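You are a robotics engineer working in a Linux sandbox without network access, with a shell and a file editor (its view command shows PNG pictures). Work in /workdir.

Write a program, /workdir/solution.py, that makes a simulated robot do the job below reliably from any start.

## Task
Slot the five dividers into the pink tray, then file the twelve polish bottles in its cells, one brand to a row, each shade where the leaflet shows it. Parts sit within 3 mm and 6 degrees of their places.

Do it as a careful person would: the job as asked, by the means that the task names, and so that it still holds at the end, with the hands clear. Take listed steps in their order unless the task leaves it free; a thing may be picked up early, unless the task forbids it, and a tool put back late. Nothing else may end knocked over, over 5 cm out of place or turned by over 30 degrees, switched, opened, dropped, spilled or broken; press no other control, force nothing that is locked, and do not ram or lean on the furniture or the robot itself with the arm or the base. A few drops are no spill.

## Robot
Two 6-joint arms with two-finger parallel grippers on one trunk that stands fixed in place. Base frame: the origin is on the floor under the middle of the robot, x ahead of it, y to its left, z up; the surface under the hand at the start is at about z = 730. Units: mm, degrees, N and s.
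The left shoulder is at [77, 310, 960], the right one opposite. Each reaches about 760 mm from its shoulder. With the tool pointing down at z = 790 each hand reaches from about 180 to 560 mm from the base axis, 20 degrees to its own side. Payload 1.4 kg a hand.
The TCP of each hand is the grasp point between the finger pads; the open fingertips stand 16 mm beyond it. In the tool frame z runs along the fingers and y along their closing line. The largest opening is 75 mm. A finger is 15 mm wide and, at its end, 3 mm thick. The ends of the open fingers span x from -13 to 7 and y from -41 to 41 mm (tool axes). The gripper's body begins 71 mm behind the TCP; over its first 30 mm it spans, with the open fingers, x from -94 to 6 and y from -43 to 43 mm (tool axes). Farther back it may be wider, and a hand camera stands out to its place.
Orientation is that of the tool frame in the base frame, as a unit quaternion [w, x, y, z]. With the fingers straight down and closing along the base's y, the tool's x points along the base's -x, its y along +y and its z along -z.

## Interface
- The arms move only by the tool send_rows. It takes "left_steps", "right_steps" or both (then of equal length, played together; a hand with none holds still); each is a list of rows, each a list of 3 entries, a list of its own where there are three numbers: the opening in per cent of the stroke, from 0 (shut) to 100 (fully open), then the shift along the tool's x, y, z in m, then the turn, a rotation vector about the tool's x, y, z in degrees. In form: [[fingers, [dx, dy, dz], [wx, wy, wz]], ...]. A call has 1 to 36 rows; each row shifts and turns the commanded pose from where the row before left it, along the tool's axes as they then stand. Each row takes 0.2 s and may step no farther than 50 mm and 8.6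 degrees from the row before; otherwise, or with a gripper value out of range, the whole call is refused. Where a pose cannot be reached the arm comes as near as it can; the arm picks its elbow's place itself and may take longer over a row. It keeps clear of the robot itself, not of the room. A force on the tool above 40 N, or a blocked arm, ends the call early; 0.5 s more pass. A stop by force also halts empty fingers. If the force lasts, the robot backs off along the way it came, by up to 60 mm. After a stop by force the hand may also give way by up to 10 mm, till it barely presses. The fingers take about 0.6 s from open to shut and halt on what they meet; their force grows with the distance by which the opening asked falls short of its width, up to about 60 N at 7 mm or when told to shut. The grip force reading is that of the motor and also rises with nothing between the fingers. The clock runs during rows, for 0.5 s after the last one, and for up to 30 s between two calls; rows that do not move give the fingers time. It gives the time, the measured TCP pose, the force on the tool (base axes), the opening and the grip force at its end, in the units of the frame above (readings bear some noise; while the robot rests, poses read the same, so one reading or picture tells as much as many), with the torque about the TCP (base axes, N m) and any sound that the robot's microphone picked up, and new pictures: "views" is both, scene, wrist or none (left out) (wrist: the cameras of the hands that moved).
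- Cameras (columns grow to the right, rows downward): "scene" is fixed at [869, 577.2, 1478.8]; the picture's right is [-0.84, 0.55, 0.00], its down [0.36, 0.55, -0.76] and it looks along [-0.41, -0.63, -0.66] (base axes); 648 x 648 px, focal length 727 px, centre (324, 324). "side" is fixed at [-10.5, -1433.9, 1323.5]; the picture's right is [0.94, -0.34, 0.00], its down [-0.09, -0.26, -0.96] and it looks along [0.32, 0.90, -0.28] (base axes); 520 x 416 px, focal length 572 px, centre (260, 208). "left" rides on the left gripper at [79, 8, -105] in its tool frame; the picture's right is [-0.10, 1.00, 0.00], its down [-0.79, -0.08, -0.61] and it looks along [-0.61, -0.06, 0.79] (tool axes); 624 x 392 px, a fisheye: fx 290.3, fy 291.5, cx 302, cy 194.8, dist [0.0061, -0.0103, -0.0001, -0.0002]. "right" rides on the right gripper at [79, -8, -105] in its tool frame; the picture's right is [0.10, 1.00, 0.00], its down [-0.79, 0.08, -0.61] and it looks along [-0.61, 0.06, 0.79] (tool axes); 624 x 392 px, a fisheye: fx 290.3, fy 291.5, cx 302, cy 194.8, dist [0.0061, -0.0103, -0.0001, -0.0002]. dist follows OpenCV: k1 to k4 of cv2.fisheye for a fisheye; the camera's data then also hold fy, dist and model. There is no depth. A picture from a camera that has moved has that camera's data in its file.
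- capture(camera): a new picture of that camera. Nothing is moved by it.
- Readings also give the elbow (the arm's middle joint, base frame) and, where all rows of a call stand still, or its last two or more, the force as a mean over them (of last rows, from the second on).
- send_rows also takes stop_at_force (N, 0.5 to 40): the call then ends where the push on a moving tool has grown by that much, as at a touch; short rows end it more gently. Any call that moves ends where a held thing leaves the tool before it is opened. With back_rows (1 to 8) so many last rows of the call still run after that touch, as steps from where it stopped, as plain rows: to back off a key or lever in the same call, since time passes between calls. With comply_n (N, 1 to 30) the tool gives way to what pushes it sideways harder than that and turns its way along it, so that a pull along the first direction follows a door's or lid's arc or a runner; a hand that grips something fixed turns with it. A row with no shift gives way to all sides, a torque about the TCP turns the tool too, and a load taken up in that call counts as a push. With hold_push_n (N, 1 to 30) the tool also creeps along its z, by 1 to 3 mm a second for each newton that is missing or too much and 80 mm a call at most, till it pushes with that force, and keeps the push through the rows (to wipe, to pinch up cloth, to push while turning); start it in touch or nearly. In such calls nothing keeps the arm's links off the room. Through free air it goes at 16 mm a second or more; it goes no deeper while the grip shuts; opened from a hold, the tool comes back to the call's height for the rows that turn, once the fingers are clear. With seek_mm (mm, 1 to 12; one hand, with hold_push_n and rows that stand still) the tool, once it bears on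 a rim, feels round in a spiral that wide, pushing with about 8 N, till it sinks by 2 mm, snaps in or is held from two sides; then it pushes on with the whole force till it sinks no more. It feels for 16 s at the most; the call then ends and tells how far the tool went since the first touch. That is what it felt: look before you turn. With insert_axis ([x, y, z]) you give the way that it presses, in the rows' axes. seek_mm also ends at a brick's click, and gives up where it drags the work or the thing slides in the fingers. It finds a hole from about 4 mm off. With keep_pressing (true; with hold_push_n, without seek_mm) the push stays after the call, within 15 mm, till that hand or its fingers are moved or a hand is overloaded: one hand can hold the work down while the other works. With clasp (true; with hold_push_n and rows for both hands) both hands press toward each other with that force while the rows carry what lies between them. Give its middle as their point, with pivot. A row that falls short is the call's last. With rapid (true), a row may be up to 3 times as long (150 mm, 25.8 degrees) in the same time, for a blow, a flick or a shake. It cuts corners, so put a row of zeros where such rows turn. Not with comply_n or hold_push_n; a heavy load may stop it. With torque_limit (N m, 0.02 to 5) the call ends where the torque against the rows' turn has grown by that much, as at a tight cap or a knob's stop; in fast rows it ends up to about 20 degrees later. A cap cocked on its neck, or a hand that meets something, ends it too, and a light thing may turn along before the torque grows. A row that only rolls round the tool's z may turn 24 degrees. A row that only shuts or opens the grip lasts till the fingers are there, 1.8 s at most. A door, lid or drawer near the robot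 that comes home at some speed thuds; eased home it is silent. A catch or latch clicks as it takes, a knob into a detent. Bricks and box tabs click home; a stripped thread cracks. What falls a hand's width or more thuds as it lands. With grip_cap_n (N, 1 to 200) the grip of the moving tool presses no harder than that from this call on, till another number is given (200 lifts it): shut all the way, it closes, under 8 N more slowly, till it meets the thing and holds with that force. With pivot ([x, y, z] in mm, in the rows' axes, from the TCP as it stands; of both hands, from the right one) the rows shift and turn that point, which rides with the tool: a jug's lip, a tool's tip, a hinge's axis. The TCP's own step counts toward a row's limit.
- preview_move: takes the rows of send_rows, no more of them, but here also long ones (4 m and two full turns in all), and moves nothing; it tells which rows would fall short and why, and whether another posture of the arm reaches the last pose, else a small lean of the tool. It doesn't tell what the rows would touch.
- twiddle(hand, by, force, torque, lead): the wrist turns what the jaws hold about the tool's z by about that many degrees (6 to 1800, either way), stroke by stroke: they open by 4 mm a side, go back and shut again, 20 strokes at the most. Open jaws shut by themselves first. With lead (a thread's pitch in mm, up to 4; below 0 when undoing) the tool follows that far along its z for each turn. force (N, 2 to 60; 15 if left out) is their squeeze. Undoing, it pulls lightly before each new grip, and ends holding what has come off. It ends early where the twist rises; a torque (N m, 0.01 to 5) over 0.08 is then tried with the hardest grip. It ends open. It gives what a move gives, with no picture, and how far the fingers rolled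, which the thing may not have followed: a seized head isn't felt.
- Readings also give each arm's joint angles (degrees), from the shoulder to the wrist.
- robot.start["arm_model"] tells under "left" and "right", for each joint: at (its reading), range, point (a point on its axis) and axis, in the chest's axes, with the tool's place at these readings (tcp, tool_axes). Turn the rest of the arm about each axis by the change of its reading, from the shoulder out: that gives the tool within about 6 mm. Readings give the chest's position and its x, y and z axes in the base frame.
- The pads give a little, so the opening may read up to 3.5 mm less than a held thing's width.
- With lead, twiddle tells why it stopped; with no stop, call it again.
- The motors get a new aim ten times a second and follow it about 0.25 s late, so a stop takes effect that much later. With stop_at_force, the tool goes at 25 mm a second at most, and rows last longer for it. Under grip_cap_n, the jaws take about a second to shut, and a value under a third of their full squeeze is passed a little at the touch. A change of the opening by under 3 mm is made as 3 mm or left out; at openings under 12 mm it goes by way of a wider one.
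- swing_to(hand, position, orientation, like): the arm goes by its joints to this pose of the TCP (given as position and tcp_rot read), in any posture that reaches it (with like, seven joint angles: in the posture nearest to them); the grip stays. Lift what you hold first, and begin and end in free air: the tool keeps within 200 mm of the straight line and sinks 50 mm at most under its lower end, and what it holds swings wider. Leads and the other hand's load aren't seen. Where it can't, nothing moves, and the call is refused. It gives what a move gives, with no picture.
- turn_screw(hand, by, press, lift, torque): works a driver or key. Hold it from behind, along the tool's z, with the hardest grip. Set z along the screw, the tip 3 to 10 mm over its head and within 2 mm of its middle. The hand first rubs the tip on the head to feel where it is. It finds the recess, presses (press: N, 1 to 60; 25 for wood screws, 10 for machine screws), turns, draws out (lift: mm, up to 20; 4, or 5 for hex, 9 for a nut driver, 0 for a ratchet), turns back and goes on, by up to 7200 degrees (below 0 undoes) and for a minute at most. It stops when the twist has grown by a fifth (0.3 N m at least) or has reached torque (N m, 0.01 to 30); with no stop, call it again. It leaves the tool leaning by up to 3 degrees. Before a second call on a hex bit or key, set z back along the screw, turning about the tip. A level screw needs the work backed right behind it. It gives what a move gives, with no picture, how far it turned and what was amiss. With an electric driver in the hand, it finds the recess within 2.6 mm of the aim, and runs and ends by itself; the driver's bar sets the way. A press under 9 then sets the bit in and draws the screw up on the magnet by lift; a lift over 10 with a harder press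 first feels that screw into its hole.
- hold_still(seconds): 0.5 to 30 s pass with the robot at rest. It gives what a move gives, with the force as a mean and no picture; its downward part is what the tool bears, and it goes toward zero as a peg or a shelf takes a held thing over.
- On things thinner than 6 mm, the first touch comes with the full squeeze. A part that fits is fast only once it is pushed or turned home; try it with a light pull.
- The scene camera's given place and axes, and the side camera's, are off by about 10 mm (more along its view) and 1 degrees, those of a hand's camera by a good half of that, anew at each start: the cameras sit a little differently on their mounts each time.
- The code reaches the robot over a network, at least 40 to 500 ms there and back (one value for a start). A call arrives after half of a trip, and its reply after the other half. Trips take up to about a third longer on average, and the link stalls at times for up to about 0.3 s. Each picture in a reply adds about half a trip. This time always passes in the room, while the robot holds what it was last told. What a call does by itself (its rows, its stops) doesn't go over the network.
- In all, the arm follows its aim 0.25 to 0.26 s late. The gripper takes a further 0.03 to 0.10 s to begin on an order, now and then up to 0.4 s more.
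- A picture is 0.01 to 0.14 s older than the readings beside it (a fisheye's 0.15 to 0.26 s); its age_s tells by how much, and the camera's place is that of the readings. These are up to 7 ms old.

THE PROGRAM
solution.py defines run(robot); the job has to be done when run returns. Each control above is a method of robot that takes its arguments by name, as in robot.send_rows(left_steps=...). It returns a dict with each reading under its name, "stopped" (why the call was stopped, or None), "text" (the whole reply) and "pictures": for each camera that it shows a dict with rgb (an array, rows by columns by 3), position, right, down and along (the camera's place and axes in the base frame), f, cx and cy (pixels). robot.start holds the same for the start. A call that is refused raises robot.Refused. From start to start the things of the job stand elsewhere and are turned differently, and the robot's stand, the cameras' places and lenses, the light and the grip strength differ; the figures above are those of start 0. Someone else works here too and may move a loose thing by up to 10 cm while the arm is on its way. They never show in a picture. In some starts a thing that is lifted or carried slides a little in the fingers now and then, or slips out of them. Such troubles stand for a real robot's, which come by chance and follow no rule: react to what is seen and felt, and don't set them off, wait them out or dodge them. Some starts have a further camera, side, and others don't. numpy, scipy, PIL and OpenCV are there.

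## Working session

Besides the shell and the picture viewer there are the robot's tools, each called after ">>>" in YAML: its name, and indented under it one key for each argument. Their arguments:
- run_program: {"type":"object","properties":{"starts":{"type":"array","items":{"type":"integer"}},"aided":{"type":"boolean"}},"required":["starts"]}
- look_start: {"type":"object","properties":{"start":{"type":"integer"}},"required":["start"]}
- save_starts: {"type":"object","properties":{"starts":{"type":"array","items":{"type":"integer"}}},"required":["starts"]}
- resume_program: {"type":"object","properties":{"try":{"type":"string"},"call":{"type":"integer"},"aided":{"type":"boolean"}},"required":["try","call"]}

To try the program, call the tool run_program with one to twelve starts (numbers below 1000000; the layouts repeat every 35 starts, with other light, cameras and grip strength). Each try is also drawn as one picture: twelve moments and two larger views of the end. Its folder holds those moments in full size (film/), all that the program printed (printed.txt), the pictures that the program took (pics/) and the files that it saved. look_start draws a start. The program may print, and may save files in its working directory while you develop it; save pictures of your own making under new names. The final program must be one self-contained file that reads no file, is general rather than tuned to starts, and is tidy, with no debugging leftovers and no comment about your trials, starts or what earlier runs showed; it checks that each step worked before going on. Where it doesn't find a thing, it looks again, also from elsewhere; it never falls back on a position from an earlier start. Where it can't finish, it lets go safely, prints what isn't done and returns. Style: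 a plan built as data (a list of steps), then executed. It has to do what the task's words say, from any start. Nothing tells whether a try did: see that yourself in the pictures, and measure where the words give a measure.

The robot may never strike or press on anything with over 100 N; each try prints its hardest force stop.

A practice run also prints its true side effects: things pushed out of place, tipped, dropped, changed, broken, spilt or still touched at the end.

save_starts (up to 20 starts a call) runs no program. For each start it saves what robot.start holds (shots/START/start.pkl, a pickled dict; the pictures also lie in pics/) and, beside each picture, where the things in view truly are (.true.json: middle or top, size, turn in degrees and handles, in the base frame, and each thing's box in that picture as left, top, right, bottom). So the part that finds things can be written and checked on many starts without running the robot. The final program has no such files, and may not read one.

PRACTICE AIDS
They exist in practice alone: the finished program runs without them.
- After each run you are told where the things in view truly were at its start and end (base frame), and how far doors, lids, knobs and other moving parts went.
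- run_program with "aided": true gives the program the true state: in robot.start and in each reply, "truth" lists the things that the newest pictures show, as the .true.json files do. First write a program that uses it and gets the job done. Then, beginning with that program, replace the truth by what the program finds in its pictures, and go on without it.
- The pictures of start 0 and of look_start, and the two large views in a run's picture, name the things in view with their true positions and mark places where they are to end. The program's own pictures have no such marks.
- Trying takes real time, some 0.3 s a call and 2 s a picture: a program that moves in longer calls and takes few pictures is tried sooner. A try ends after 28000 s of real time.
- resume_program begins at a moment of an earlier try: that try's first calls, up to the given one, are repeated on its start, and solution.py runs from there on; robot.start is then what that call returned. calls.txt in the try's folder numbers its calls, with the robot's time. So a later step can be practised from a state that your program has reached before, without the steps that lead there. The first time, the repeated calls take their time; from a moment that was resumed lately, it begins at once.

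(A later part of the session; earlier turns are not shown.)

```bash
cd /workdir && cat src/o_worker.py | head -520
```

```text
# ------------------------------------------------------------------ working

TOUR = (((-70, -70), 75, 290, 5), ((-60, -190), 10, 360, 5), ((20, -330), -35, 300, 10),
        ((190, -250), -10, 330, 15), ((140, -30), 45, 300, 15), ((270, -90), 0, 320, 30))
OTHER_TOUR = (((-150, -120), 30, 260, 0), ((-110, -300), -20, 260, 0), ((60, -400), -60, 260, 10), ((230, -300), -40, 260, 25),
              ((210, -130), 20, 240, 30), ((60, -20), 15, 240, 10))


class Worker:
    """Looks at the table and moves things on it, one arm at a time."""

    def __init__(self, robot):
        self.robot, self.table = robot, Table(robot)
        self.arms = [Arm(robot, name) for name in SIDES]
        self.scene = self.busy = self.held = self.hold = None

    # ---- getting about

    def travel(self, arm, q, opening, solids, load=()):
        if self.busy not in (None, arm):
            self.park(solids)
        self.busy = arm
        stations = route(arm, q, opening, solids, load)
        if stations is None:
            raise Mishap(f'the {arm.name} arm has no free way')
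        if opening != arm.opening and np.any(stations[0] != arm.link):
            arm.swing([stations.pop(0)])
        arm.swing(stations, opening)

    def park(self, solids):
        if self.busy:
            self.travel(self.busy, rest_joints(self.busy), self.busy.opening, solids)
            self.busy = None

    @contextmanager
    def carefully(self):
        """After a mishap, raise a hand that was stopped; a stop changes what the rows of both hands count from."""
        try:
            yield
        except Mishap as mishap:
            print('Trouble:', mishap)
            tripped(self,mishap) #DBG
            stopped = [arm for arm in self.arms if arm.adrift]
            for arm in stopped:
                with suppress(Mishap):
                    arm.glide(raised(arm.pose, HOVER), pace=8)
            for arm in self.arms if stopped else ():
                with suppress(Mishap):
                    arm.jump(np.clip(arm.q, SAFE_LOW, SAFE_HIGH))

    # ---- looking

    def look(self, arm):
        self.table.ridges = self.scene.ridges(self.held)
        view = self.table.look(arm)
        self.remember([view])
        log('look',arm.name,'b%.2f t%.2f'%(view.match['board'].share,view.match['tray'].share),'trim',difference(arm.pose,arm.pose_at(arm.link)),'tray',difference(self.table.tray,self.table.board)[[0,1,5]]) #DBG
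        return view

    def remember(self, views):
        self.scene.follow_tray()
        for thing in self.scene.things:
            if thing.pose is not None and thing is not self.held:
                thing.views = closest(thing.views + [view for view in views if view.placed], thing.middle, 8)

    def tour(self, stops):
        """Views from high over the table, by both arms; a stop is a point on the board and how to look at it."""
        board, views = self.table.board, []
        unknown = [block([-900, -900, -100], [900, 900, 94]).placed(board), block([230, -900, 0], [900, 900, 300]).placed(board)]
        for arm in sorted(self.arms, key=lambda arm: arm is not self.busy):
            pictures = []
            for (x, y), azimuth, distance, tilt in stops:
                q = vantage(arm, apply(board, np.array([x, y * arm.side, 20])), azimuth * arm.side, distance, tilt, unknown)
                if q is not None:
                    with self.carefully():
                        self.travel(arm, q, STROKE, self.scene.solids() if self.scene else unknown)
                        pictures.append((self.table.capture(arm.name), arm.link))
            if pictures and not arm.errors.records:
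                arm.mount = fit_mount([view for view, _ in pictures], arm.mount)
            views += [self.table.place_by_hand(view, arm, q) for view, q in pictures]
        return [view for view in views if view.placed]

    def recognise(self, thing, views, pose=None, closely=False):
        """Fit a thing's pose to views; tells whether they show it there, or too little of that place to deny it."""
        pose = thing.pose if pose is None else pose
        fit = thing.shape.fit_closely if closely else thing.shape.fit
        fitted, match = fit(pose, [self.scene.sight(thing, pose, view) for view in views], self.table)
        log('recognise',thing.name,difference(fitted,pose),'%.2f'%match.share,match.expected) #DBG
        if match.share > 0.25:
            thing.pose = fitted
        return match.share > 0.25 or match.expected < 25

    def confirm(self, thing, views):
        if not self.recognise(thing, views, closely=thing in self.scene.loose_bottles()):
            thing.missed.append(thing.pose)
            thing.pose = None
            raise Mishap(f'the {thing.name} is not where it was')

    def find_things(self, views):
        """Search fresh views for the things that are missing, and for the loose ones that they don't show where they were."""
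        scene, table = self.scene, self.table
        scene.follow_tray()
        for thing in scene.things:
            if thing.pose is None and thing.missed and table.in_tray(thing.missed[-1][:3, 3]):
                self.recognise(thing, closest(views, thing.missed[-1][:3, 3]), thing.missed[-1])
        sought = [thing for thing in scene.things if thing.pose is None
                  or not (table.in_tray(thing.middle) or self.recognise(thing, closest(views, thing.middle)))]
        dividers = [thing for thing in sought if thing in scene.dividers]
        known = [solid for thing in scene.dividers if thing not in sought for solid in thing.solids]
        poses = find_bottles([thing.name for thing in sought if thing not in dividers], views, table, scene.sheet,
                             {thing.name: thing.missed for thing in scene.bottles})
        poses.update(zip([thing.name for thing in dividers], find_dividers(views, table, [thing.shape for thing in dividers], known)))
        for thing in sought:
            if poses.get(thing.name) is not None:
                thing.pose, thing.views, thing.examined = poses[thing.name], [], False
            log('found',thing.name,None if poses.get(thing.name) is None else (thing.middle,thing.pose[:3,2])) #DBG
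        self.remember(views)

    def search(self, thing):
        """Look all over the table for a thing, and again from elsewhere; tells whether it was found."""
        views = []
        for stops in (TOUR, OTHER_TOUR):
            views += self.tour(stops)
            self.find_things(views)
            if thing.pose is not None:
                return True
        return False

    def circle(self, point, swings, distance, tilt, screens=()):
        """Views of a point, by the nearer arm and then by the other, from directions swung aside from the arms' own."""
        solids = self.scene.solids()
        for arm in sorted(self.arms, key=lambda arm: np.linalg.norm(point - shoulder(arm.side)) - 60 * (arm is self.busy)):
            for swing in swings:
                q = vantage(arm, point, bearing(point - shoulder(arm.side)) + swing, distance, tilt, solids, screens)
                if q is not None:
                    self.travel(arm, q, STROKE, solids)
                    yield self.look(arm)

    def examine(self, thing):
        """Look at a thing from several sides, to tell just how it lies or how its flat faces are turned."""
        views, point = [], apply(thing.pose, LIQUID_HEIGHT * Z)
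        for view in self.circle(point, (-50, 0, 50), 170, 15, self.scene.screens(thing)):
            views.append(view)
            if len(views) >= 3:
                self.confirm(thing, views)
                if not self.scene.has_faces(thing):
                    break
                sights = [self.scene.sight(thing, thing.pose, view) for view in thing.views]
                thing.pose, weight = thing.shape.fit_faces(thing.pose, sights)
                log('faces',thing.name,'%.1f'%bearing(thing.pose[:3,0]),'weight %.1f'%weight,len(views)) #DBG
                if weight > 4.5:
                    break
        thing.examined = True

    # ---- handling

    def grasps(self, move):
        return max(0.6, move.grip.width - 5) < move.arm.width < move.grip.width + 4

    def hover(self, move):
        pose = raised(move.thing.pose @ move.grip.taking, HOVER)
        self.travel(move.arm, move.arm.joints_for(pose), move.grip.opening, self.scene.solids())
        return self.look(move.arm)

    def approach(self, move):
        """Bring the hand over a thing; tells whether it is where the move had been planned for."""
        thing, planned = move.thing, move.thing.pose

        def is_as_planned():
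            return np.linalg.norm(difference(thing.pose, planned)) < 5

        view = self.hover(move)
        if thing is self.scene.tray or self.recognise(thing, [view]):
            thing.examined &= is_as_planned() or not is_upright(thing.pose)
        else:
            self.examine(thing)
            if is_as_planned():
                self.hover(move)
        return is_as_planned() and np.isfinite(strain(move.arm.joints_for(thing.pose @ move.grip.taking)))

    def take(self, move):
        thing, arm, grip = move.thing, move.arm, move.grip
        goal = thing.pose @ grip.taking
        thing.tried.append(goal)
        thing.examined = False
        for _ in range(3):
            arm.glide(raised(goal, HOVER / 2), goal, pace=6)
            miss = difference(inverse(goal) @ arm.pose, np.eye(4))
            log('take',thing.name,'miss',miss,'q',arm.q) #DBG
            if np.all(np.abs(miss[:3]) < (3.5, 3, 3)):
                break
            arm.glide(raised(goal, HOVER), pace=7)
        else:
            raise Mishap(f'the fingers did not get round the {thing.name}')
        self.hold = inverse(grip.holding @ nudged(np.eye(4), miss * [1, 0, 1, 0, 1, 0]))
        arm.set_fingers(0)
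        log('width %.1f/%.1f'%(arm.width,grip.width)) #DBG
        if not self.grasps(move):
            self.release(move)
            raise Mishap(f'the fingers missed the {thing.name}')
        self.held, arm.load = thing, thing.shape.weight

    def release(self, move):
        self.held, move.arm.load = None, 0.0
        move.arm.set_fingers(move.grip.opening)
        move.arm.glide(raised(move.arm.pose, HOVER), pace=7)

    def watch(self, arm):
        """Look at the held thing and at what lies below it."""
        view = self.look(arm)
        pose = view.tool @ self.hold
        pose, match = self.held.shape.fit_held(pose, self.scene.sight(self.held, pose, view))
        log('held',difference(inverse(view.tool)@pose@inverse(self.hold),np.eye(4)),'%.2f'%match.share,match.expected,'w %.1f'%arm.width) #DBG
        if match.share > 0.25:
            self.hold = inverse(view.tool) @ pose
        return view

    def way_to(self, move, place):
        """A function that gives the held thing's way down to a place; one in the tray goes along with it."""
        table, local = self.table, inverse(self.table.tray) @ place
        if table.in_tray(place[:3, 3]):
            return lambda: move.thing.shape.way_in(table.tray @ local, move.grip)
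        return lambda: move.thing.shape.way_down(place)

    def miss(self, arm, stage):
        """How far the held thing's ends are from where a stage ends, along the axes of that pose."""
        ends = self.held.shape.ends
        return apply(inverse(stage.poses[-1]) @ arm.pose @ self.hold, ends) - ends

    def bring(self, move, way):
        """Carry the held thing over a place, aiming anew from each picture."""
        thing, arm = move.thing, move.arm
        load = [carried(self.hold, solid.balls()) for solid in thing.shape.solids]
        for _ in range(3):
            self.travel(arm, arm.joints_for(way().over.poses[-1] @ inverse(self.hold)), 0, self.scene.solids(thing), load)
            self.watch(arm)
            log('over',self.miss(arm,way().over).ravel()) #DBG
            if np.all(np.abs(self.miss(arm, way().over)) < way().over.tolerance):
                return
        raise Mishap(f'the {thing.name} could not be brought over its place')

    def back_up(self, arm, way):
        arm.glide(raised(arm.pose, way.over.poses[-1][2, 3] - (arm.pose @ self.hold)[2, 3]), pace=7)

    def sound(self, arm, way):
        """Touch down with the held thing where the height is known, to learn how far it has slid in the fingers."""
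        arm.glide(*(way.sounding.poses @ inverse(self.hold)), pace=4)
        self.look(arm)
        slide = self.miss(arm, way.sounding).mean(0)[2] - PRESS
        log('sound %.1f'%slide) #DBG
        if slide < MOST_SLIDE:
            self.hold = inverse(arm.pose) @ raised(arm.pose @ self.hold, -slide)
        self.back_up(arm, way)

    def lower(self, arm, way):
        """Let the held thing down stage by stage; where one is missed, go back up and aim anew."""
        drift = np.zeros(3)
        for attempt in range(7):
            for k in range(len(way().stages)):
                stage = way().stages[k]
                arm.glide(*(stage.poses @ shift(-drift) @ inverse(self.hold)), pace=4)
                felt = self.miss(arm, stage).mean(0)
                if stage.seen:
                    self.watch(arm)
                miss = self.miss(arm, way().stages[k])
                log('down',k+1,miss.ravel(),'felt',felt) #DBG
                if np.linalg.norm(miss / stage.tolerance, axis=1).max() > 1 + 0.06 * attempt:
                    break
            else:
                return
            self.back_up(arm, way())
            if stage.seen and felt[2] > MOST_SLIDE:
                break
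            if felt[2] > 3.5:
                if way().sounding:
                    self.sound(arm, way())
                self.watch(arm)
            elif stage.seen:
                drift += np.clip(felt / 3, -0.7, 0.7) * [1, 1, 0]
        raise Mishap(f'the {self.held.name} would not go in')

    def draw_tray(self, move):
        if not self.approach(move):
            return
        self.take(move)
        move.arm.glide(move.target @ inverse(self.hold), pace=3)
        pose = move.arm.pose @ self.hold
        self.table.tray = flat_pose(*pose[:2, 3], BOARD_TOP, bearing(pose[:3, 0]))
        self.scene.follow_tray(drawn=True)
        self.release(move)
        self.look(move.arm)

    def carry(self, move):
        """Take a thing to its target, or else put it down to be taken anew, and see how it came to rest."""
        thing, arm = move.thing, move.arm
        way = self.way_to(move, move.target)
        if not self.approach(move):
            return
        self.take(move)
        for attempt in range(4):
            if attempt >= 2:
                way = self.way_to(move, self.scene.refuge(move))
            with self.carefully():
                if (arm.pose @ self.hold)[2, 3] < thing.pose[2, 3] + HOVER / 2:
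                    arm.glide(raised(arm.pose, HOVER), pace=7)
                self.bring(move, way)
                self.lower(arm, way)
                break
            if not self.grasps(move):
                thing.missed.append(thing.pose)
                self.held, thing.pose, arm.load = None, None, 0.0
                raise Mishap(f'the {thing.name} slipped out of the fingers')
        else:
            with suppress(Mishap):
                arm.glide(raised(arm.pose, BOARD_TOP - (arm.pose @ self.hold)[2, 3]), pace=3)
        thing.pose, thing.views = arm.pose @ self.hold, []
        thing.tried.append(arm.pose)
        self.release(move)
        if not self.recognise(thing, [self.look(arm)]):
            self.examine(thing)

    # ---- the steps of the job; each tells whether it was seen to have worked

    def pursue(self, thing, is_done):
        """Move a thing, and what is in its way, till it is seen to be as it should."""
        for _ in range(14):
            if is_done(thing) or thing.pose is None and not self.search(thing):
                break
            with self.carefully():
                move = self.prepare(thing)
                if move is None:
                    break
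                if move.thing is not thing and self.scene.is_unclear(move.thing):
                    self.examine(move.thing)
                elif not is_done(thing):
                    log('MOVE',move.thing.name,move.arm.name,'%.1f'%move.cost,'grip',move.grip.holding[:3,3],move.grip.holding[:3,2],'to',move.target[:3,3],move.target[:3,2]) #DBG
                    (self.draw_tray if move.thing is self.scene.tray else self.carry)(move)
        log('DONE' if is_done(thing) else 'FAILED',is_done.__name__,thing.name,thing.pose is not None and np.array(self.scene.misplacement(thing))) #DBG
        return is_done(thing)

    def prepare(self, thing):
        if self.scene.is_unclear(thing):
            self.examine(thing)
        return self.scene.next_move(thing)

    def stand_up(self, things):
        return all([self.pursue(thing, self.scene.is_standing) for thing in things])

    def put_in_place(self, things):
        return all([self.pursue(thing, self.scene.is_seated) for thing in things])

    def check(self, things):
        """Look at the tray from several sides, and put right what isn't in its place."""
        for _ in range(3):
            views = []
            with self.carefully():
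                views += self.circle(self.table.tray[:3, 3] + 60 * Z, (-25, 25), 190, 0)
            for thing in things:
                if thing.pose is not None and self.table.in_tray(thing.middle):
                    with self.carefully():
                        self.confirm(thing, [view for view in views if view.has_tray])
            amiss = [thing for thing in things if not self.scene.is_seated(thing)]
            log('CHECK',[t.name for t in amiss],[v.has_tray for v in views],np.array([self.scene.misplacement(t)[0] for t in things if t.pose is not None]).T) #DBG
            if not amiss or not self.put_in_place(amiss):
                return not amiss
        return True

    def survey(self):
        """Find the tray, the leaflet and the things; tells whether the leaflet could be read."""
        for arm in sorted(self.arms, key=lambda arm: -arm.side * arm.pose[1, 3]):
            with self.carefully():
                arm.jump(rest_joints(arm))
        if not self.table.locate(View(self.robot.start['pictures']['scene'])):
            self.table.locate(self.table.capture('scene'))
        views = []
        for stops in (TOUR, OTHER_TOUR):
            views += self.tour(stops)
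            sheet = LEAFLET.find(views, self.table.board)
            rows = sheet is not None and LEAFLET.read(views, sheet)
            if rows:
                self.scene = Scene(self.table, self.arms, sheet, rows)
                self.find_things(views)
                self.scene.note_feet()
                return True
        return False

    def withdraw(self):
        for _ in range(2):
            with self.carefully():
                self.park(self.scene.solids() if self.scene else [])


@dataclass
class Step:
    """One entry of the plan; the job can't go on after a vital step that failed."""
    action: object
    things: list
    vital: bool = False


def make_plan(dividers, bottles):
    return [*(Step(Worker.put_in_place, [divider], vital=True) for divider in dividers),
            Step(Worker.check, dividers, vital=True),
            Step(Worker.stand_up, bottles),
            *(Step(Worker.put_in_place, [bottle]) for bottle in bottles),
            Step(Worker.check, bottles)]


def run(robot):
    robot = debug(robot) #DBG
    worker = Worker(robot)
    if worker.survey():
        scene = worker.scene
        for step in make_plan(scene.dividers, scene.bottles):
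            if not step.action(worker, step.things) and step.vital:
                break
        left = [thing.name for thing in scene.things if not scene.is_seated(thing)]
        print('Not in place: ' + ', '.join(left) if left else 'All dividers and bottles are in their places.')
    else:
        print('Nothing is done: the leaflet could not be read.')
    worker.withdraw()
    finish(worker) #DBG
```

```bash
cd /workdir && cat src/l_search.py src/n_scene.py src/m_space.py
```

```text
# ------------------------------------------------------- looking for bottles


def likeness(shape, poses, views):
    """For each pose, how much the colours in the views are those of the bottle's parts there, and not beside it."""
    total, weight = np.zeros((2, len(poses)))
    height, radius, angle, share = shape.brand.marks.T
    axis, middle = poses[:, None, :3, 2], apply(poses, height[:, None] * Z)
    ahead, aside = (radius[:, None] * heading(angle)).T[:2, :, None]
    for view in views:
        sight = unit(view.eye - middle[:, :1])
        across = unit(np.cross(axis, sight))
        pixels = view.project(middle + ahead * np.cross(across, axis) + aside * across)
        shown = share * view.shows(pixels) * (((sight * axis).sum(-1) > 0.3) | (height < shape.brand.height - 1))
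        shown *= min(view.scale_at(middle[0, 0]), 1.5) ** 2
        total += (shown * shape.odds[shape.brand.mark_parts, palette_index(view.colours(pixels))]).sum(1)
        weight += np.maximum(shown, 0).sum(1)
    return total / (weight + 0.2)


class Floor:
    """The area in which things may be, with the colours that the views show at several heights over it."""
    CELL = 4.0

    def __init__(self, views, board, sheet):
        along, across = np.arange(-190, 341, self.CELL), np.arange(-420, 421, self.CELL)
        self.points = apply(board, grid(along, across, [-BOARD_TOP])).reshape(len(along), -1, 3)
        foot = apply(inverse(sheet @ inverse(Leaflet.FOOT)), self.points)
        self.open = (foot[..., 0] < 0) | (np.abs(foot[..., 1]) > Leaflet.HALF_WIDTH)
        self.views, self.levels = views, {}

    def evidence(self, odds, height, size):
        """Map of how well the views agree, at a height, on colours with high odds."""
        if height not in self.levels:
            points = self.points + height * Z
            pixels = [view.project(points) for view in self.views]
            self.levels[height] = (np.int16([palette_index(view.colours(at)) for view, at in zip(self.views, pixels)]),
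                                   np.float32([view.shows(at) * np.minimum(view.scale_at(points), 1.5) ** 2
                                               for view, at in zip(self.views, pixels)]))
        index, weight = self.levels[height]
        return cv2.blur((odds[index] * weight).sum(0) / (weight.sum(0) + 0.1), (size, size))

    def peaks(self, evidence, count):
        evidence = evidence * self.open
        evidence *= evidence >= cv2.dilate(evidence, np.ones((7, 7), np.uint8))
        return self.points.reshape(-1, 3)[np.argsort(-evidence.ravel())[:count]]

    def standing_spots(self, shape):
        liquid, cap, _, disc = shape.odds
        stack = self.evidence(liquid, 760, 4) * self.evidence(cap, 790, 2) * self.evidence(disc, 733 + shape.brand.height, 2)
        return self.peaks(stack - cv2.blur(stack, (15, 15)), 10)

    def lying_spots(self, shape):
        neck = self.evidence(shape.odds[1], 746, 3) if 'cap' in shape.tones else self.evidence(shape.odds[2], 746, 2)
        neck = cv2.morphologyEx(neck, cv2.MORPH_TOPHAT, np.ones((7, 7), np.uint8))
        near = cv2.dilate(neck, cv2.getStructuringElement(cv2.MORPH_ELLIPSE, (19, 19)))
        return self.peaks(self.evidence(shape.odds[0], 746, 5) * near, 8)


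def standing_guesses(shape, spots, views, table):
    """The likeliest upright poses near the spots."""
    near = spots[:, None] + grid(np.arange(-6, 7, 3), np.arange(-6, 7, 3), [0])
    poses = shift(near * [1, 1, 0] + table.footing(near)[..., None] * Z)
    return likeliest(shape, poses, views, 10)


def lying_guesses(shape, spots, views, table):
    """The likeliest poses, each pointing another way, in which a bottle lies or leans with its liquid near the spots."""
    azimuth, swing, rise, x, y = grid(np.arange(0, 360, 30), [-8, 8], [0, 20], np.arange(-15, 16, 5), np.arange(-15, 16, 5)).T
    guesses = []
    for spot in spots:
        near = spot * [1, 1, 0] + np.c_[x, y, 0 * x]
        height = table.footing(near) + shape.brand.half[0] * np.cos(np.radians(rise)) + LIQUID_HEIGHT * np.sin(np.radians(rise))
        poses = shift(near + height[:, None] * Z) @ turn(2, azimuth + swing) @ turn(1, 90 - rise) @ shift(-LIQUID_HEIGHT * Z)
        guesses += likeliest(shape, poses.reshape(12, -1, 4, 4), views, 6)
    return likeliest(shape, np.array(guesses)[:, None], views, 18)


def likeliest(shape, groups, views, count):
    """The best pose of each of the best groups of poses."""
    scores = likeness(shape, groups.reshape(-1, 4, 4), views).reshape(len(groups), -1)
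    return [groups[k, scores[k].argmax()] for k in np.argsort(-scores.max(1))[:count]]


def find_bottles(names, views, table, sheet, missed):
    """Poses of the bottles of these shades, wherever they stand or lie; those that aren't plain to see are left out.

    Places at which a close look has missed a shade come last for it."""
    floor, sightings, found = Floor(views, table.board, sheet), [], {}

    def is_near(pose, others):
        return any(np.linalg.norm((pose - other) @ [0, 0, LIQUID_HEIGHT, 1]) < 20 for other in others)

    def rank(sighting):
        score, name, pose = sighting
        return is_near(pose, missed[name]), -score

    for spots, guesses, least in ((floor.standing_spots, standing_guesses, 0.17), (floor.lying_spots, lying_guesses, 0.07)):
        wanting = {BOTTLES[name].brand for name in names if name not in found}
        for shape in [BOTTLES[name] for name in names if BOTTLES[name].brand in wanting]:
            for guess in guesses(shape, spots(shape), views, table):
                pose, match = shape.fit(guess, closest(views, apply(guess, shape.middle)), table)
                sightings += [(likeness(other, pose[None], views)[0] * match.share, name, pose)
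                              for name, other in BOTTLES.items() if other.brand is shape.brand]
        found = {}
        find_bottles.all=sightings;find_bottles.sc={} #DBG
        for score, name, pose in sorted(sightings, key=rank):
            if score > least and name not in found and not is_near(pose, found.values()):
                found[name] = pose
                find_bottles.sc[name]=score #DBG
    return {name: pose for name, pose in found.items() if name in names}
# ---------------------------------------------------------- what is where

AWKWARD, EASY, DETOUR = 4.0, 14.0, 6.0
GROUND_SOLIDS = [block([-900, -900, -100], [900, 900, MAT_TOP - BOARD_TOP]), block([*-BOARD_HALF, -100], [*BOARD_HALF, 0])]
CLUTTER = [block([-900, MAT_HALF_WIDTH + 14, -100], [900, 900, 22]).placed(turn(2, k)) for k in (0, 180)]


def cell(row, column):
    """A bottle's place in the tray's frame; rows count from the back, columns from the left."""
    return flat_pose((1 - row) * PITCH, (1.5 - column) * PITCH, TRAY_FLOOR, 0)


class Tray:
    """The tray as a thing that can be drawn nearer by one of its walls."""
    middle, weight = TRAY_HEIGHT / 2 * Z, 0.0
    solids = [Solid.upright(np.where(out[:2], TRAY_WALL / 2, TRAY_HALF), 0, TRAY_HEIGHT, 0, out[:2] * (TRAY_HALF - TRAY_WALL / 2))
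              for out in FACES] + [Solid.upright(TRAY_HALF, 0, TRAY_FLOOR)]

    def grips(self, pose):
        x, side, tilt = grid([-PITCH, 0], [-1, 1], np.arange(0, 46, 5)).T
        poses = pinch(np.c_[x, side * (TRAY_HALF[1] - TRAY_WALL / 2), 0 * x] + (TRAY_HEIGHT - 6) * Z, 0, tilt, 6)
        return Grips(poses, poses, np.full(len(poses), TRAY_WALL), tilt / 15)


class Scene:
    """The things on the table as they were last seen, and how to move one among the others."""

    def __init__(self, table, arms, sheet, rows):
        self.table, self.arms, self.sheet = table, arms, sheet
        self.tray, self.home = Thing('tray', Tray(), table.tray), table.tray
        self.dividers = [Thing(f'{size} divider {k + 1}', shape, place=slot)
                         for size, shape in (('long', LONG), ('short', SHORT)) for k, slot in enumerate(shape.slots)]
        columns = sorted(range(4), key=lambda column: abs((table.tray @ cell(1, column))[1, 3]))
        self.bottles = [Thing(names[column], BOTTLES[names[column]], place=cell(row, column))
                        for row, names in enumerate(rows) for column in columns]
        self.things, self.feet = self.dividers + self.bottles, []

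    def note_feet(self):
        """The feet that the dividers stand in stay on the board."""
        self.feet = [foot.placed(thing.pose) for thing in self.dividers if thing.pose is not None for foot in thing.shape.feet]

    def follow_tray(self, drawn=False):
        """Let the things in the tray go along with what was last learnt of its place."""
        if not drawn and np.linalg.norm(difference(self.table.tray, self.tray.pose)) > 15:
            self.home = self.table.tray @ inverse(self.tray.pose) @ self.home
        for thing in self.things:
            if thing.pose is not None and box_distance(thing.middle, self.tray.pose, TRAY_HALF) < 0:
                thing.pose = self.table.tray @ inverse(self.tray.pose) @ thing.pose
        self.tray.pose = self.table.tray

    def solids(self, *without):
        return ([solid.placed(self.table.board) for solid in GROUND_SOLIDS + CLUTTER]
                + [solid.placed(self.sheet) for solid in Leaflet.solids] + self.feet + self.screens(*without))

    def screens(self, *without):
        known = [thing for thing in (self.tray, *self.things) if thing.pose is not None and thing not in without]
        return [solid for thing in known for solid in thing.solids]

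    def sight(self, thing, pose, view):
        """A copy of a view, blank where other bottles hide a thing; for a thing in the tray it goes along with the tray."""
        middle = apply(pose, thing.shape.middle)
        view = view.moved(self.table.tray @ inverse(view.tray) if self.table.in_tray(middle) else np.eye(4))
        nearer = [other for other in self.bottles if other is not thing and other.pose is not None
                  and 0 < (other.middle - view.eye) @ unit(middle - view.eye) < np.linalg.norm(middle - view.eye)]
        view.blank(apply(other.pose, part) for other in nearer for kind, part in other.shape.brand.parts.items() if kind != 'glass')
        return view

    def ridges(self, held):
        """The top edges of the dividers that are in their slots, in the tray's frame."""
        return [thing.shape.ridge.band.placed(thing.place) for thing in self.dividers if thing is not held and self.is_seated(thing)]

    def loose_bottles(self):
        return [thing for thing in self.bottles if thing.pose is not None and not self.table.in_tray(thing.middle)]

    def misplacement(self, thing):
        """How far a thing is from its place, in millimetres and in degrees."""
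        centred = shift(thing.shape.middle)
        steps = [difference(thing.pose @ centred, self.table.tray @ thing.place @ turn(2, k) @ centred) for k in thing.shape.turns]
        if len(steps) > 4:
            return np.linalg.norm(steps[0][:3]), np.degrees(np.arccos(min(thing.pose[2, 2], 1)))
        return np.linalg.norm(steps[0][:3]), min(np.linalg.norm(step[3:]) for step in steps)

    def is_seated(self, thing):
        return thing.pose is not None and np.less(self.misplacement(thing), thing.shape.tolerance).all()

    def is_standing(self, thing):
        return thing.pose is not None and is_upright(thing.pose)

    def has_faces(self, thing):
        """Whether a thing is a bottle that stands in the open and isn't round."""
        return thing in self.loose_bottles() and self.is_standing(thing) and len(thing.shape.turns) <= 4

    def is_unclear(self, thing):
        """Whether a thing has to be looked at from several sides before it is taken."""
        if thing is self.tray or thing.examined:
            return False
        return self.has_faces(thing) or not self.is_standing(thing) or self.table.in_tray(thing.middle)

    def free_spots(self, thing, radius):
        """Points on the board with nothing else within a radius."""
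        points = apply(self.table.board, grid(np.arange(-130, 131, 26), np.arange(-255, 256, 30), [0]))
        balls = np.concatenate([points[:, None] + [10 * Z, 35 * Z, 60 * Z], np.zeros((len(points), 3, 1))], -1)
        return points[(clearance(balls, self.solids(thing)[2:], 99) > radius) & ~self.table.in_tray(points)]

    def standing_places(self, thing, step):
        return (shift(self.free_spots(thing, 32))[:, None] @ turn(2, np.arange(0, 360, step))).reshape(-1, 4, 4)

    def lying_places(self, thing):
        middles = shift(self.free_spots(thing, 55) + thing.shape.brand.half[0] * Z)[:, None] @ turn(2, np.arange(0, 360, 30))
        return middles.reshape(-1, 4, 4) @ turn(1, 90) @ shift(-thing.shape.middle)

    def picks(self, thing, solids):
        """A thing's grips, and the cost of taking it in each by each arm; what was tried before comes dearer."""
        grips = thing.shape.grips(thing.pose)
        tools = thing.pose @ grips.taking
        again = sum(3 * np.exp(-np.linalg.norm((tools - tool) * [40, 40, 40, 1], axis=(1, 2)) / 20) for tool in thing.tried)
        return grips, grips.cost + again + work_costs(self.arms, tools, grips.opening, solids, True)

    def refuge(self, move):
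        """Where a held thing that didn't get to its target can be put down: a bottle on a free spot, else where it was."""
        thing, grip = move.thing, move.grip
        if thing in self.bottles:
            places = self.standing_places(thing, 30) if is_upright(move.target) else self.lying_places(thing)
            costs = work_costs([move.arm], places @ grip.holding, grip.opening, self.solids(thing), True)[0]
            if np.isfinite(costs).any():
                return places[costs.argmin()]
        return thing.pose

    def own_move(self, thing, solids, tray):
        """The first move of the easiest way that stands a thing up or takes it to its place in a tray, or None."""
        grips, picks = self.picks(thing, solids)
        upright = is_upright(thing.pose)
        goals = tray @ thing.place @ turn(2, thing.shape.turns) if upright else self.standing_places(thing, 30)
        move = choose_move(self.arms, thing, grips, picks, goals, solids)
        if isinstance(thing.shape, Divider) or not np.isfinite(picks).any() or move and move.cost < EASY:
            return move
        stops = self.standing_places(thing, 20) if upright else self.lying_places(thing)
        some_goals = goals[::len(goals) // 40 | 1, None]
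        onward = work_costs(self.arms, some_goals @ grips.holding, grips.opening, solids, upright | (grips.cost < 1)).min(1)
        detour = choose_move(self.arms, thing, grips, picks, stops, solids, onward + grips.cost + DETOUR)
        return min(filter(None, (move, detour)), key=lambda move: move.cost, default=None)

    def tray_move(self, thing, without, to_beat):
        """A move of the tray that makes a thing's own move easier and leaves it near where it was found, or None."""
        inside = [other for other in self.things if other.pose is not None and self.table.in_tray(other.middle)]
        solids, options = self.solids(self.tray, *inside, *without), []
        for pull, yaw in grid([0, 25, 42], [0, -10, 10, -20, 20]):
            target = self.home @ flat_pose(-pull, 0, 0, yaw)
            walls = [solid.placed(target) for solid in Tray.solids]
            if clearance(np.vstack([wall.balls() for wall in walls])[None], solids[2:])[0] > 6:
                move = self.own_move(thing, self.solids(self.tray, thing, *inside, *without) + walls, target)
                options.append((move.cost + 1.5 + pull / 40 + abs(yaw) / 10 if move else np.inf, target))
        cost, target = min(options, key=lambda option: option[0], default=(np.inf, None))
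        if cost >= to_beat or np.linalg.norm(difference(target, self.tray.pose)) < 7:
            return None
        return choose_move(self.arms, self.tray, *self.picks(self.tray, solids), target[None], solids)

    def clearing_move(self, bottle, sweep):
        """A move that takes a bottle out of the way of balls, or None."""
        solids = self.solids(bottle)
        if not is_upright(bottle.pose):
            return self.own_move(bottle, solids, self.table.tray)
        places = self.standing_places(bottle, 30)
        apart = np.linalg.norm(places[:, None, :2, 3] - sweep[:, :2], axis=-1) - sweep[:, 3]
        return choose_move(self.arms, bottle, *self.picks(bottle, solids), places[apart.min(1) > 40], solids)

    def next_move(self, thing):
        """The next move toward getting a thing to its place: its own, or that of the tray or of a bottle in the way."""
        direct = self.own_move(thing, self.solids(thing), self.table.tray)
        if direct and (direct.cost < AWKWARD or isinstance(thing.shape, Bottle) and is_upright(thing.pose)):
            return direct
        others = [bottle for bottle in self.loose_bottles() if bottle is not thing]
        move = self.own_move(thing, self.solids(thing, *others), self.table.tray)
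        if is_upright(thing.pose):
            move = self.tray_move(thing, others, move.cost if move else np.inf) or move
        if move is None or direct and move.thing is thing and direct.cost < move.cost + DETOUR:
            return direct
        sweep = move.sweep()
        gap, bottle = min(((clearance(sweep[None], other.solids)[0], other) for other in others),
                          key=lambda pair: pair[0], default=(99, None))
        return (self.clearing_move(bottle, sweep) or direct) if gap < 6 else move
# ---------------------------------------------------------------- planning

SAFE_LOW, SAFE_HIGH = JOINT_LOW + [3, 3, 26, 3, 3, 3], JOINT_HIGH - 3
HOVER = 36.0
TRAVEL_ROOM, CRUISING_HEIGHT = 14.0, 850.0
SIGHT = unit([-0.38, 0, 1])


def strain(q):
    """Cost of joint angles near their limits, infinite beyond them."""
    slack = np.minimum(q - SAFE_LOW, SAFE_HIGH - q)
    cost = (np.exp(-np.maximum(slack, 0) / [6, 6, 16, 6, 6, 6]) * [2, 2, 7, 2, 2, 2]).sum(-1)
    return np.where(slack.min(-1) < 0, np.inf, cost)


def room(arm, q, width, solids, load=()):
    """Least distance of an arm at joint angles q (n, 6), with balls that it carries, from the solids and its stand."""
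    frames = links(arm.side, q)
    balls = np.concatenate([*(carried(frames[k], balls) for k, balls in LINK_BALLS.items()),
                            *(carried(frames[-1], balls) for balls in (hand_balls(arm.side, width), *load))], 1)
    return np.minimum(clearance(balls, STAND), clearance(carried(arm.pose_at(q) @ inverse(frames[-1]), balls), solids))


def route(arm, goal, width, solids, load=()):
    """Joint angles at which to set the fingers and to pass through on a free way to the goal, and the goal, or None.

    An empty hand keeps above the bottles if it can."""
    ends, free = np.array([arm.link, goal]), {}
    end_points, end_room = forward(arm.side, ends)[:, :3, 3], room(arm, ends, np.array([arm.opening, width]), solids, load)

    def is_free(a, b, width, wanted):
        key = (a.tobytes(), b.tobytes(), width, wanted)
        if key not in free:
            q = np.linspace(a, b, int(np.abs(b - a).max() / 1.5) + 2)
            apart = np.linalg.norm(forward(arm.side, q)[:, None, :3, 3] - end_points, axis=-1)
            needed = np.minimum((end_room - 2 + wanted / 140 * apart).min(1), wanted)
            free[key] = all((room(arm, q[k::3], width, solids, load) >= needed[k::3]).all() for k in range(min(3, len(q))))
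        return free[key]

    def detours(q):
        pose = forward(arm.side, q)
        inward = -heading(bearing(pose[:3, 3] - shoulder(arm.side)))
        up, back = grid([0, 25, 55, 90, 140], [0, 25, 60, 120]).T[:, 1:, None]
        joints = backward(arm.side, shift(up * Z + back * inward) @ pose)
        return [q, *joints[np.isfinite(strain(joints))]]

    ways = [(ends[0], a, b, ends[1]) for a in detours(ends[0]) for b in detours(ends[1])]
    points = forward(arm.side, np.array(ways))[..., :3, 3] + arm.errors.usual
    legs = np.linalg.norm(np.diff(points, axis=1), axis=-1)
    too_low = np.maximum(CRUISING_HEIGHT - points[:, 1:3, 2], 0).sum(1) * np.clip(legs[:, 1] / 30 - 1, 0, 4)
    for wanted, k in itertools.product((TRAVEL_ROOM, 8, 3), np.argsort(legs.sum(1) + too_low * (not load))):
        start, a, b, end = ways[k]
        if is_free(start, a, arm.opening, wanted) and is_free(b, end, width, wanted) and is_free(a, b, width, wanted):
            return [a, b, end]
    return None


def rest_joints(arm):
    outward = -45 * arm.side
    return backward(arm.side, hand_pose(shoulder(arm.side) + 290 * heading(outward) + 20 * Z, outward))


def vantage(arm, point, azimuth, distance, tilt, solids, screens=()):
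    """Joint angles near the wishes at which the hand's camera sees a point past the screens, or None."""
    swing, lean, farther, roll = grid(np.arange(-90, 91, 15), np.arange(-20, 61, 10), [0, 40, 80, 140], np.arange(-60, 61, 30)).T
    poses = hand_pose(0 * X, azimuth + swing, lean) @ nudged(np.eye(4), roll[:, None] * np.r_[0, 0, 0, SIGHT])
    eyes = point - (distance + farther)[:, None] * (poses[:, :3, :3] @ SIGHT)
    q = arm.joints_for(shift(eyes - poses[:, :3, :3] @ arm.mount[:3, 3]) @ poses)
    cost = strain(q) + np.abs(swing) / 20 + np.abs(lean - tilt) / 12 + farther / 30 + np.abs(roll) / 40
    share = np.linspace(0.15, 0.9, 12)[:, None]
    beams = np.concatenate([point + share * (eyes[:, None] - point), np.broadcast_to(22 * (1 - share), (len(q), 12, 1))], -1)
    cost += np.clip(-clearance(beams, screens), 0, 15) / 3
    order = np.argsort(cost)[:np.isfinite(cost).sum()]
    for first in range(0, len(order), 100):
        batch = q[order[first:first + 100]]
        free = batch[room(arm, batch, STROKE, solids) > TRAVEL_ROOM]
        if len(free):
            return free[0]
    return None


@dataclass
class Move:
    """How a thing gets somewhere: by which arm, in which grip, and to which pose."""
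    thing: Thing
    arm: Arm
    grip: Grips
    target: np.ndarray
    cost: float

    def sweep(self):
        """Balls that fill the hand where it takes the thing and where it leaves it, and the thing there."""
        tools = np.array([self.thing.pose @ self.grip.taking, self.target @ self.grip.holding])
        hand = carried(np.concatenate([tools, raised(tools, HOVER)]), hand_balls(self.arm.side, self.grip.opening))
        return np.vstack([*hand, *(solid.placed(self.target).balls() for solid in self.thing.shape.solids)])


def reach_costs(arms, tools, wanted):
    """Rough cost, for each arm, of reaching tool poses; only the wanted ones are examined."""
    wanted = np.broadcast_to(wanted, (len(arms),) + tools.shape[:-2])
    costs = np.full(wanted.shape, np.inf)
    for arm, cost, chosen in zip(arms, costs, wanted):
        cost[chosen] = strain(arm.joints_for(tools[chosen], 0))
    return costs


def work_costs(arms, tools, openings, solids, wanted):
    """Cost, for each arm, of working at tool poses among the solids, and of hovering over them."""
    wanted, openings = np.broadcast_to(wanted, (len(arms),) + tools.shape[:-2]), np.broadcast_to(openings, tools.shape[:-2])
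    costs = np.full((len(arms), openings.size), np.inf)
    tools, openings = tools.reshape(-1, 4, 4), openings.ravel()
    for arm, cost, chosen in zip(arms, costs, wanted):
        chosen = np.flatnonzero(chosen)
        for batch in np.array_split(chosen, len(chosen) // 300 + 1):
            cost[batch] = 0
            for height in (0, HOVER):
                if len(batch):
                    q = arm.joints_for(raised(tools[batch], height))
                    cost[batch] += strain(q) / 2
                    q, batch = q[np.isfinite(cost[batch])], batch[np.isfinite(cost[batch])]
                if len(batch):
                    least = room(arm, q, openings[batch], solids)
                    cost[batch] += np.where(least < 1.5, np.inf, 8 * np.exp(-np.abs(least) / 4))
                    batch = batch[np.isfinite(cost[batch])]
    return costs.reshape(wanted.shape)


def choose_move(arms, thing, grips, picks, targets, solids, onward=None):
    """The easiest move to one of the targets, or None.

    picks is the cost of taking the thing by each arm in each grip, onward that of finishing from the target."""
    ends = [picks] if onward is None else [picks, onward]
    wanted = np.isfinite(ends).any(0)[:, None]

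    def totals(costs):
        return sum((end[:, None] + costs).min((0, 2)) for end in ends)

    rough = np.concatenate([totals(reach_costs(arms, batch[:, None] @ grips.holding, wanted))
                            for batch in np.array_split(targets, len(targets) // 100 + 1)])
    order = np.argsort(rough)[:np.isfinite(rough).sum()]
    for batch in np.array_split(order, len(order) // 16 + 1)[:12] if len(order) else ():
        costs = work_costs(arms, targets[batch, None] @ grips.holding, grips.opening, solids, wanted)
        best = totals(costs).argmin()
        if np.isfinite(totals(costs)[best]):
            arm, grip = np.unravel_index((picks + costs[:, best]).argmin(), picks.shape)
            return Move(thing, arms[arm], grips[grip], targets[batch[best]], totals(costs)[best])
    return None
```

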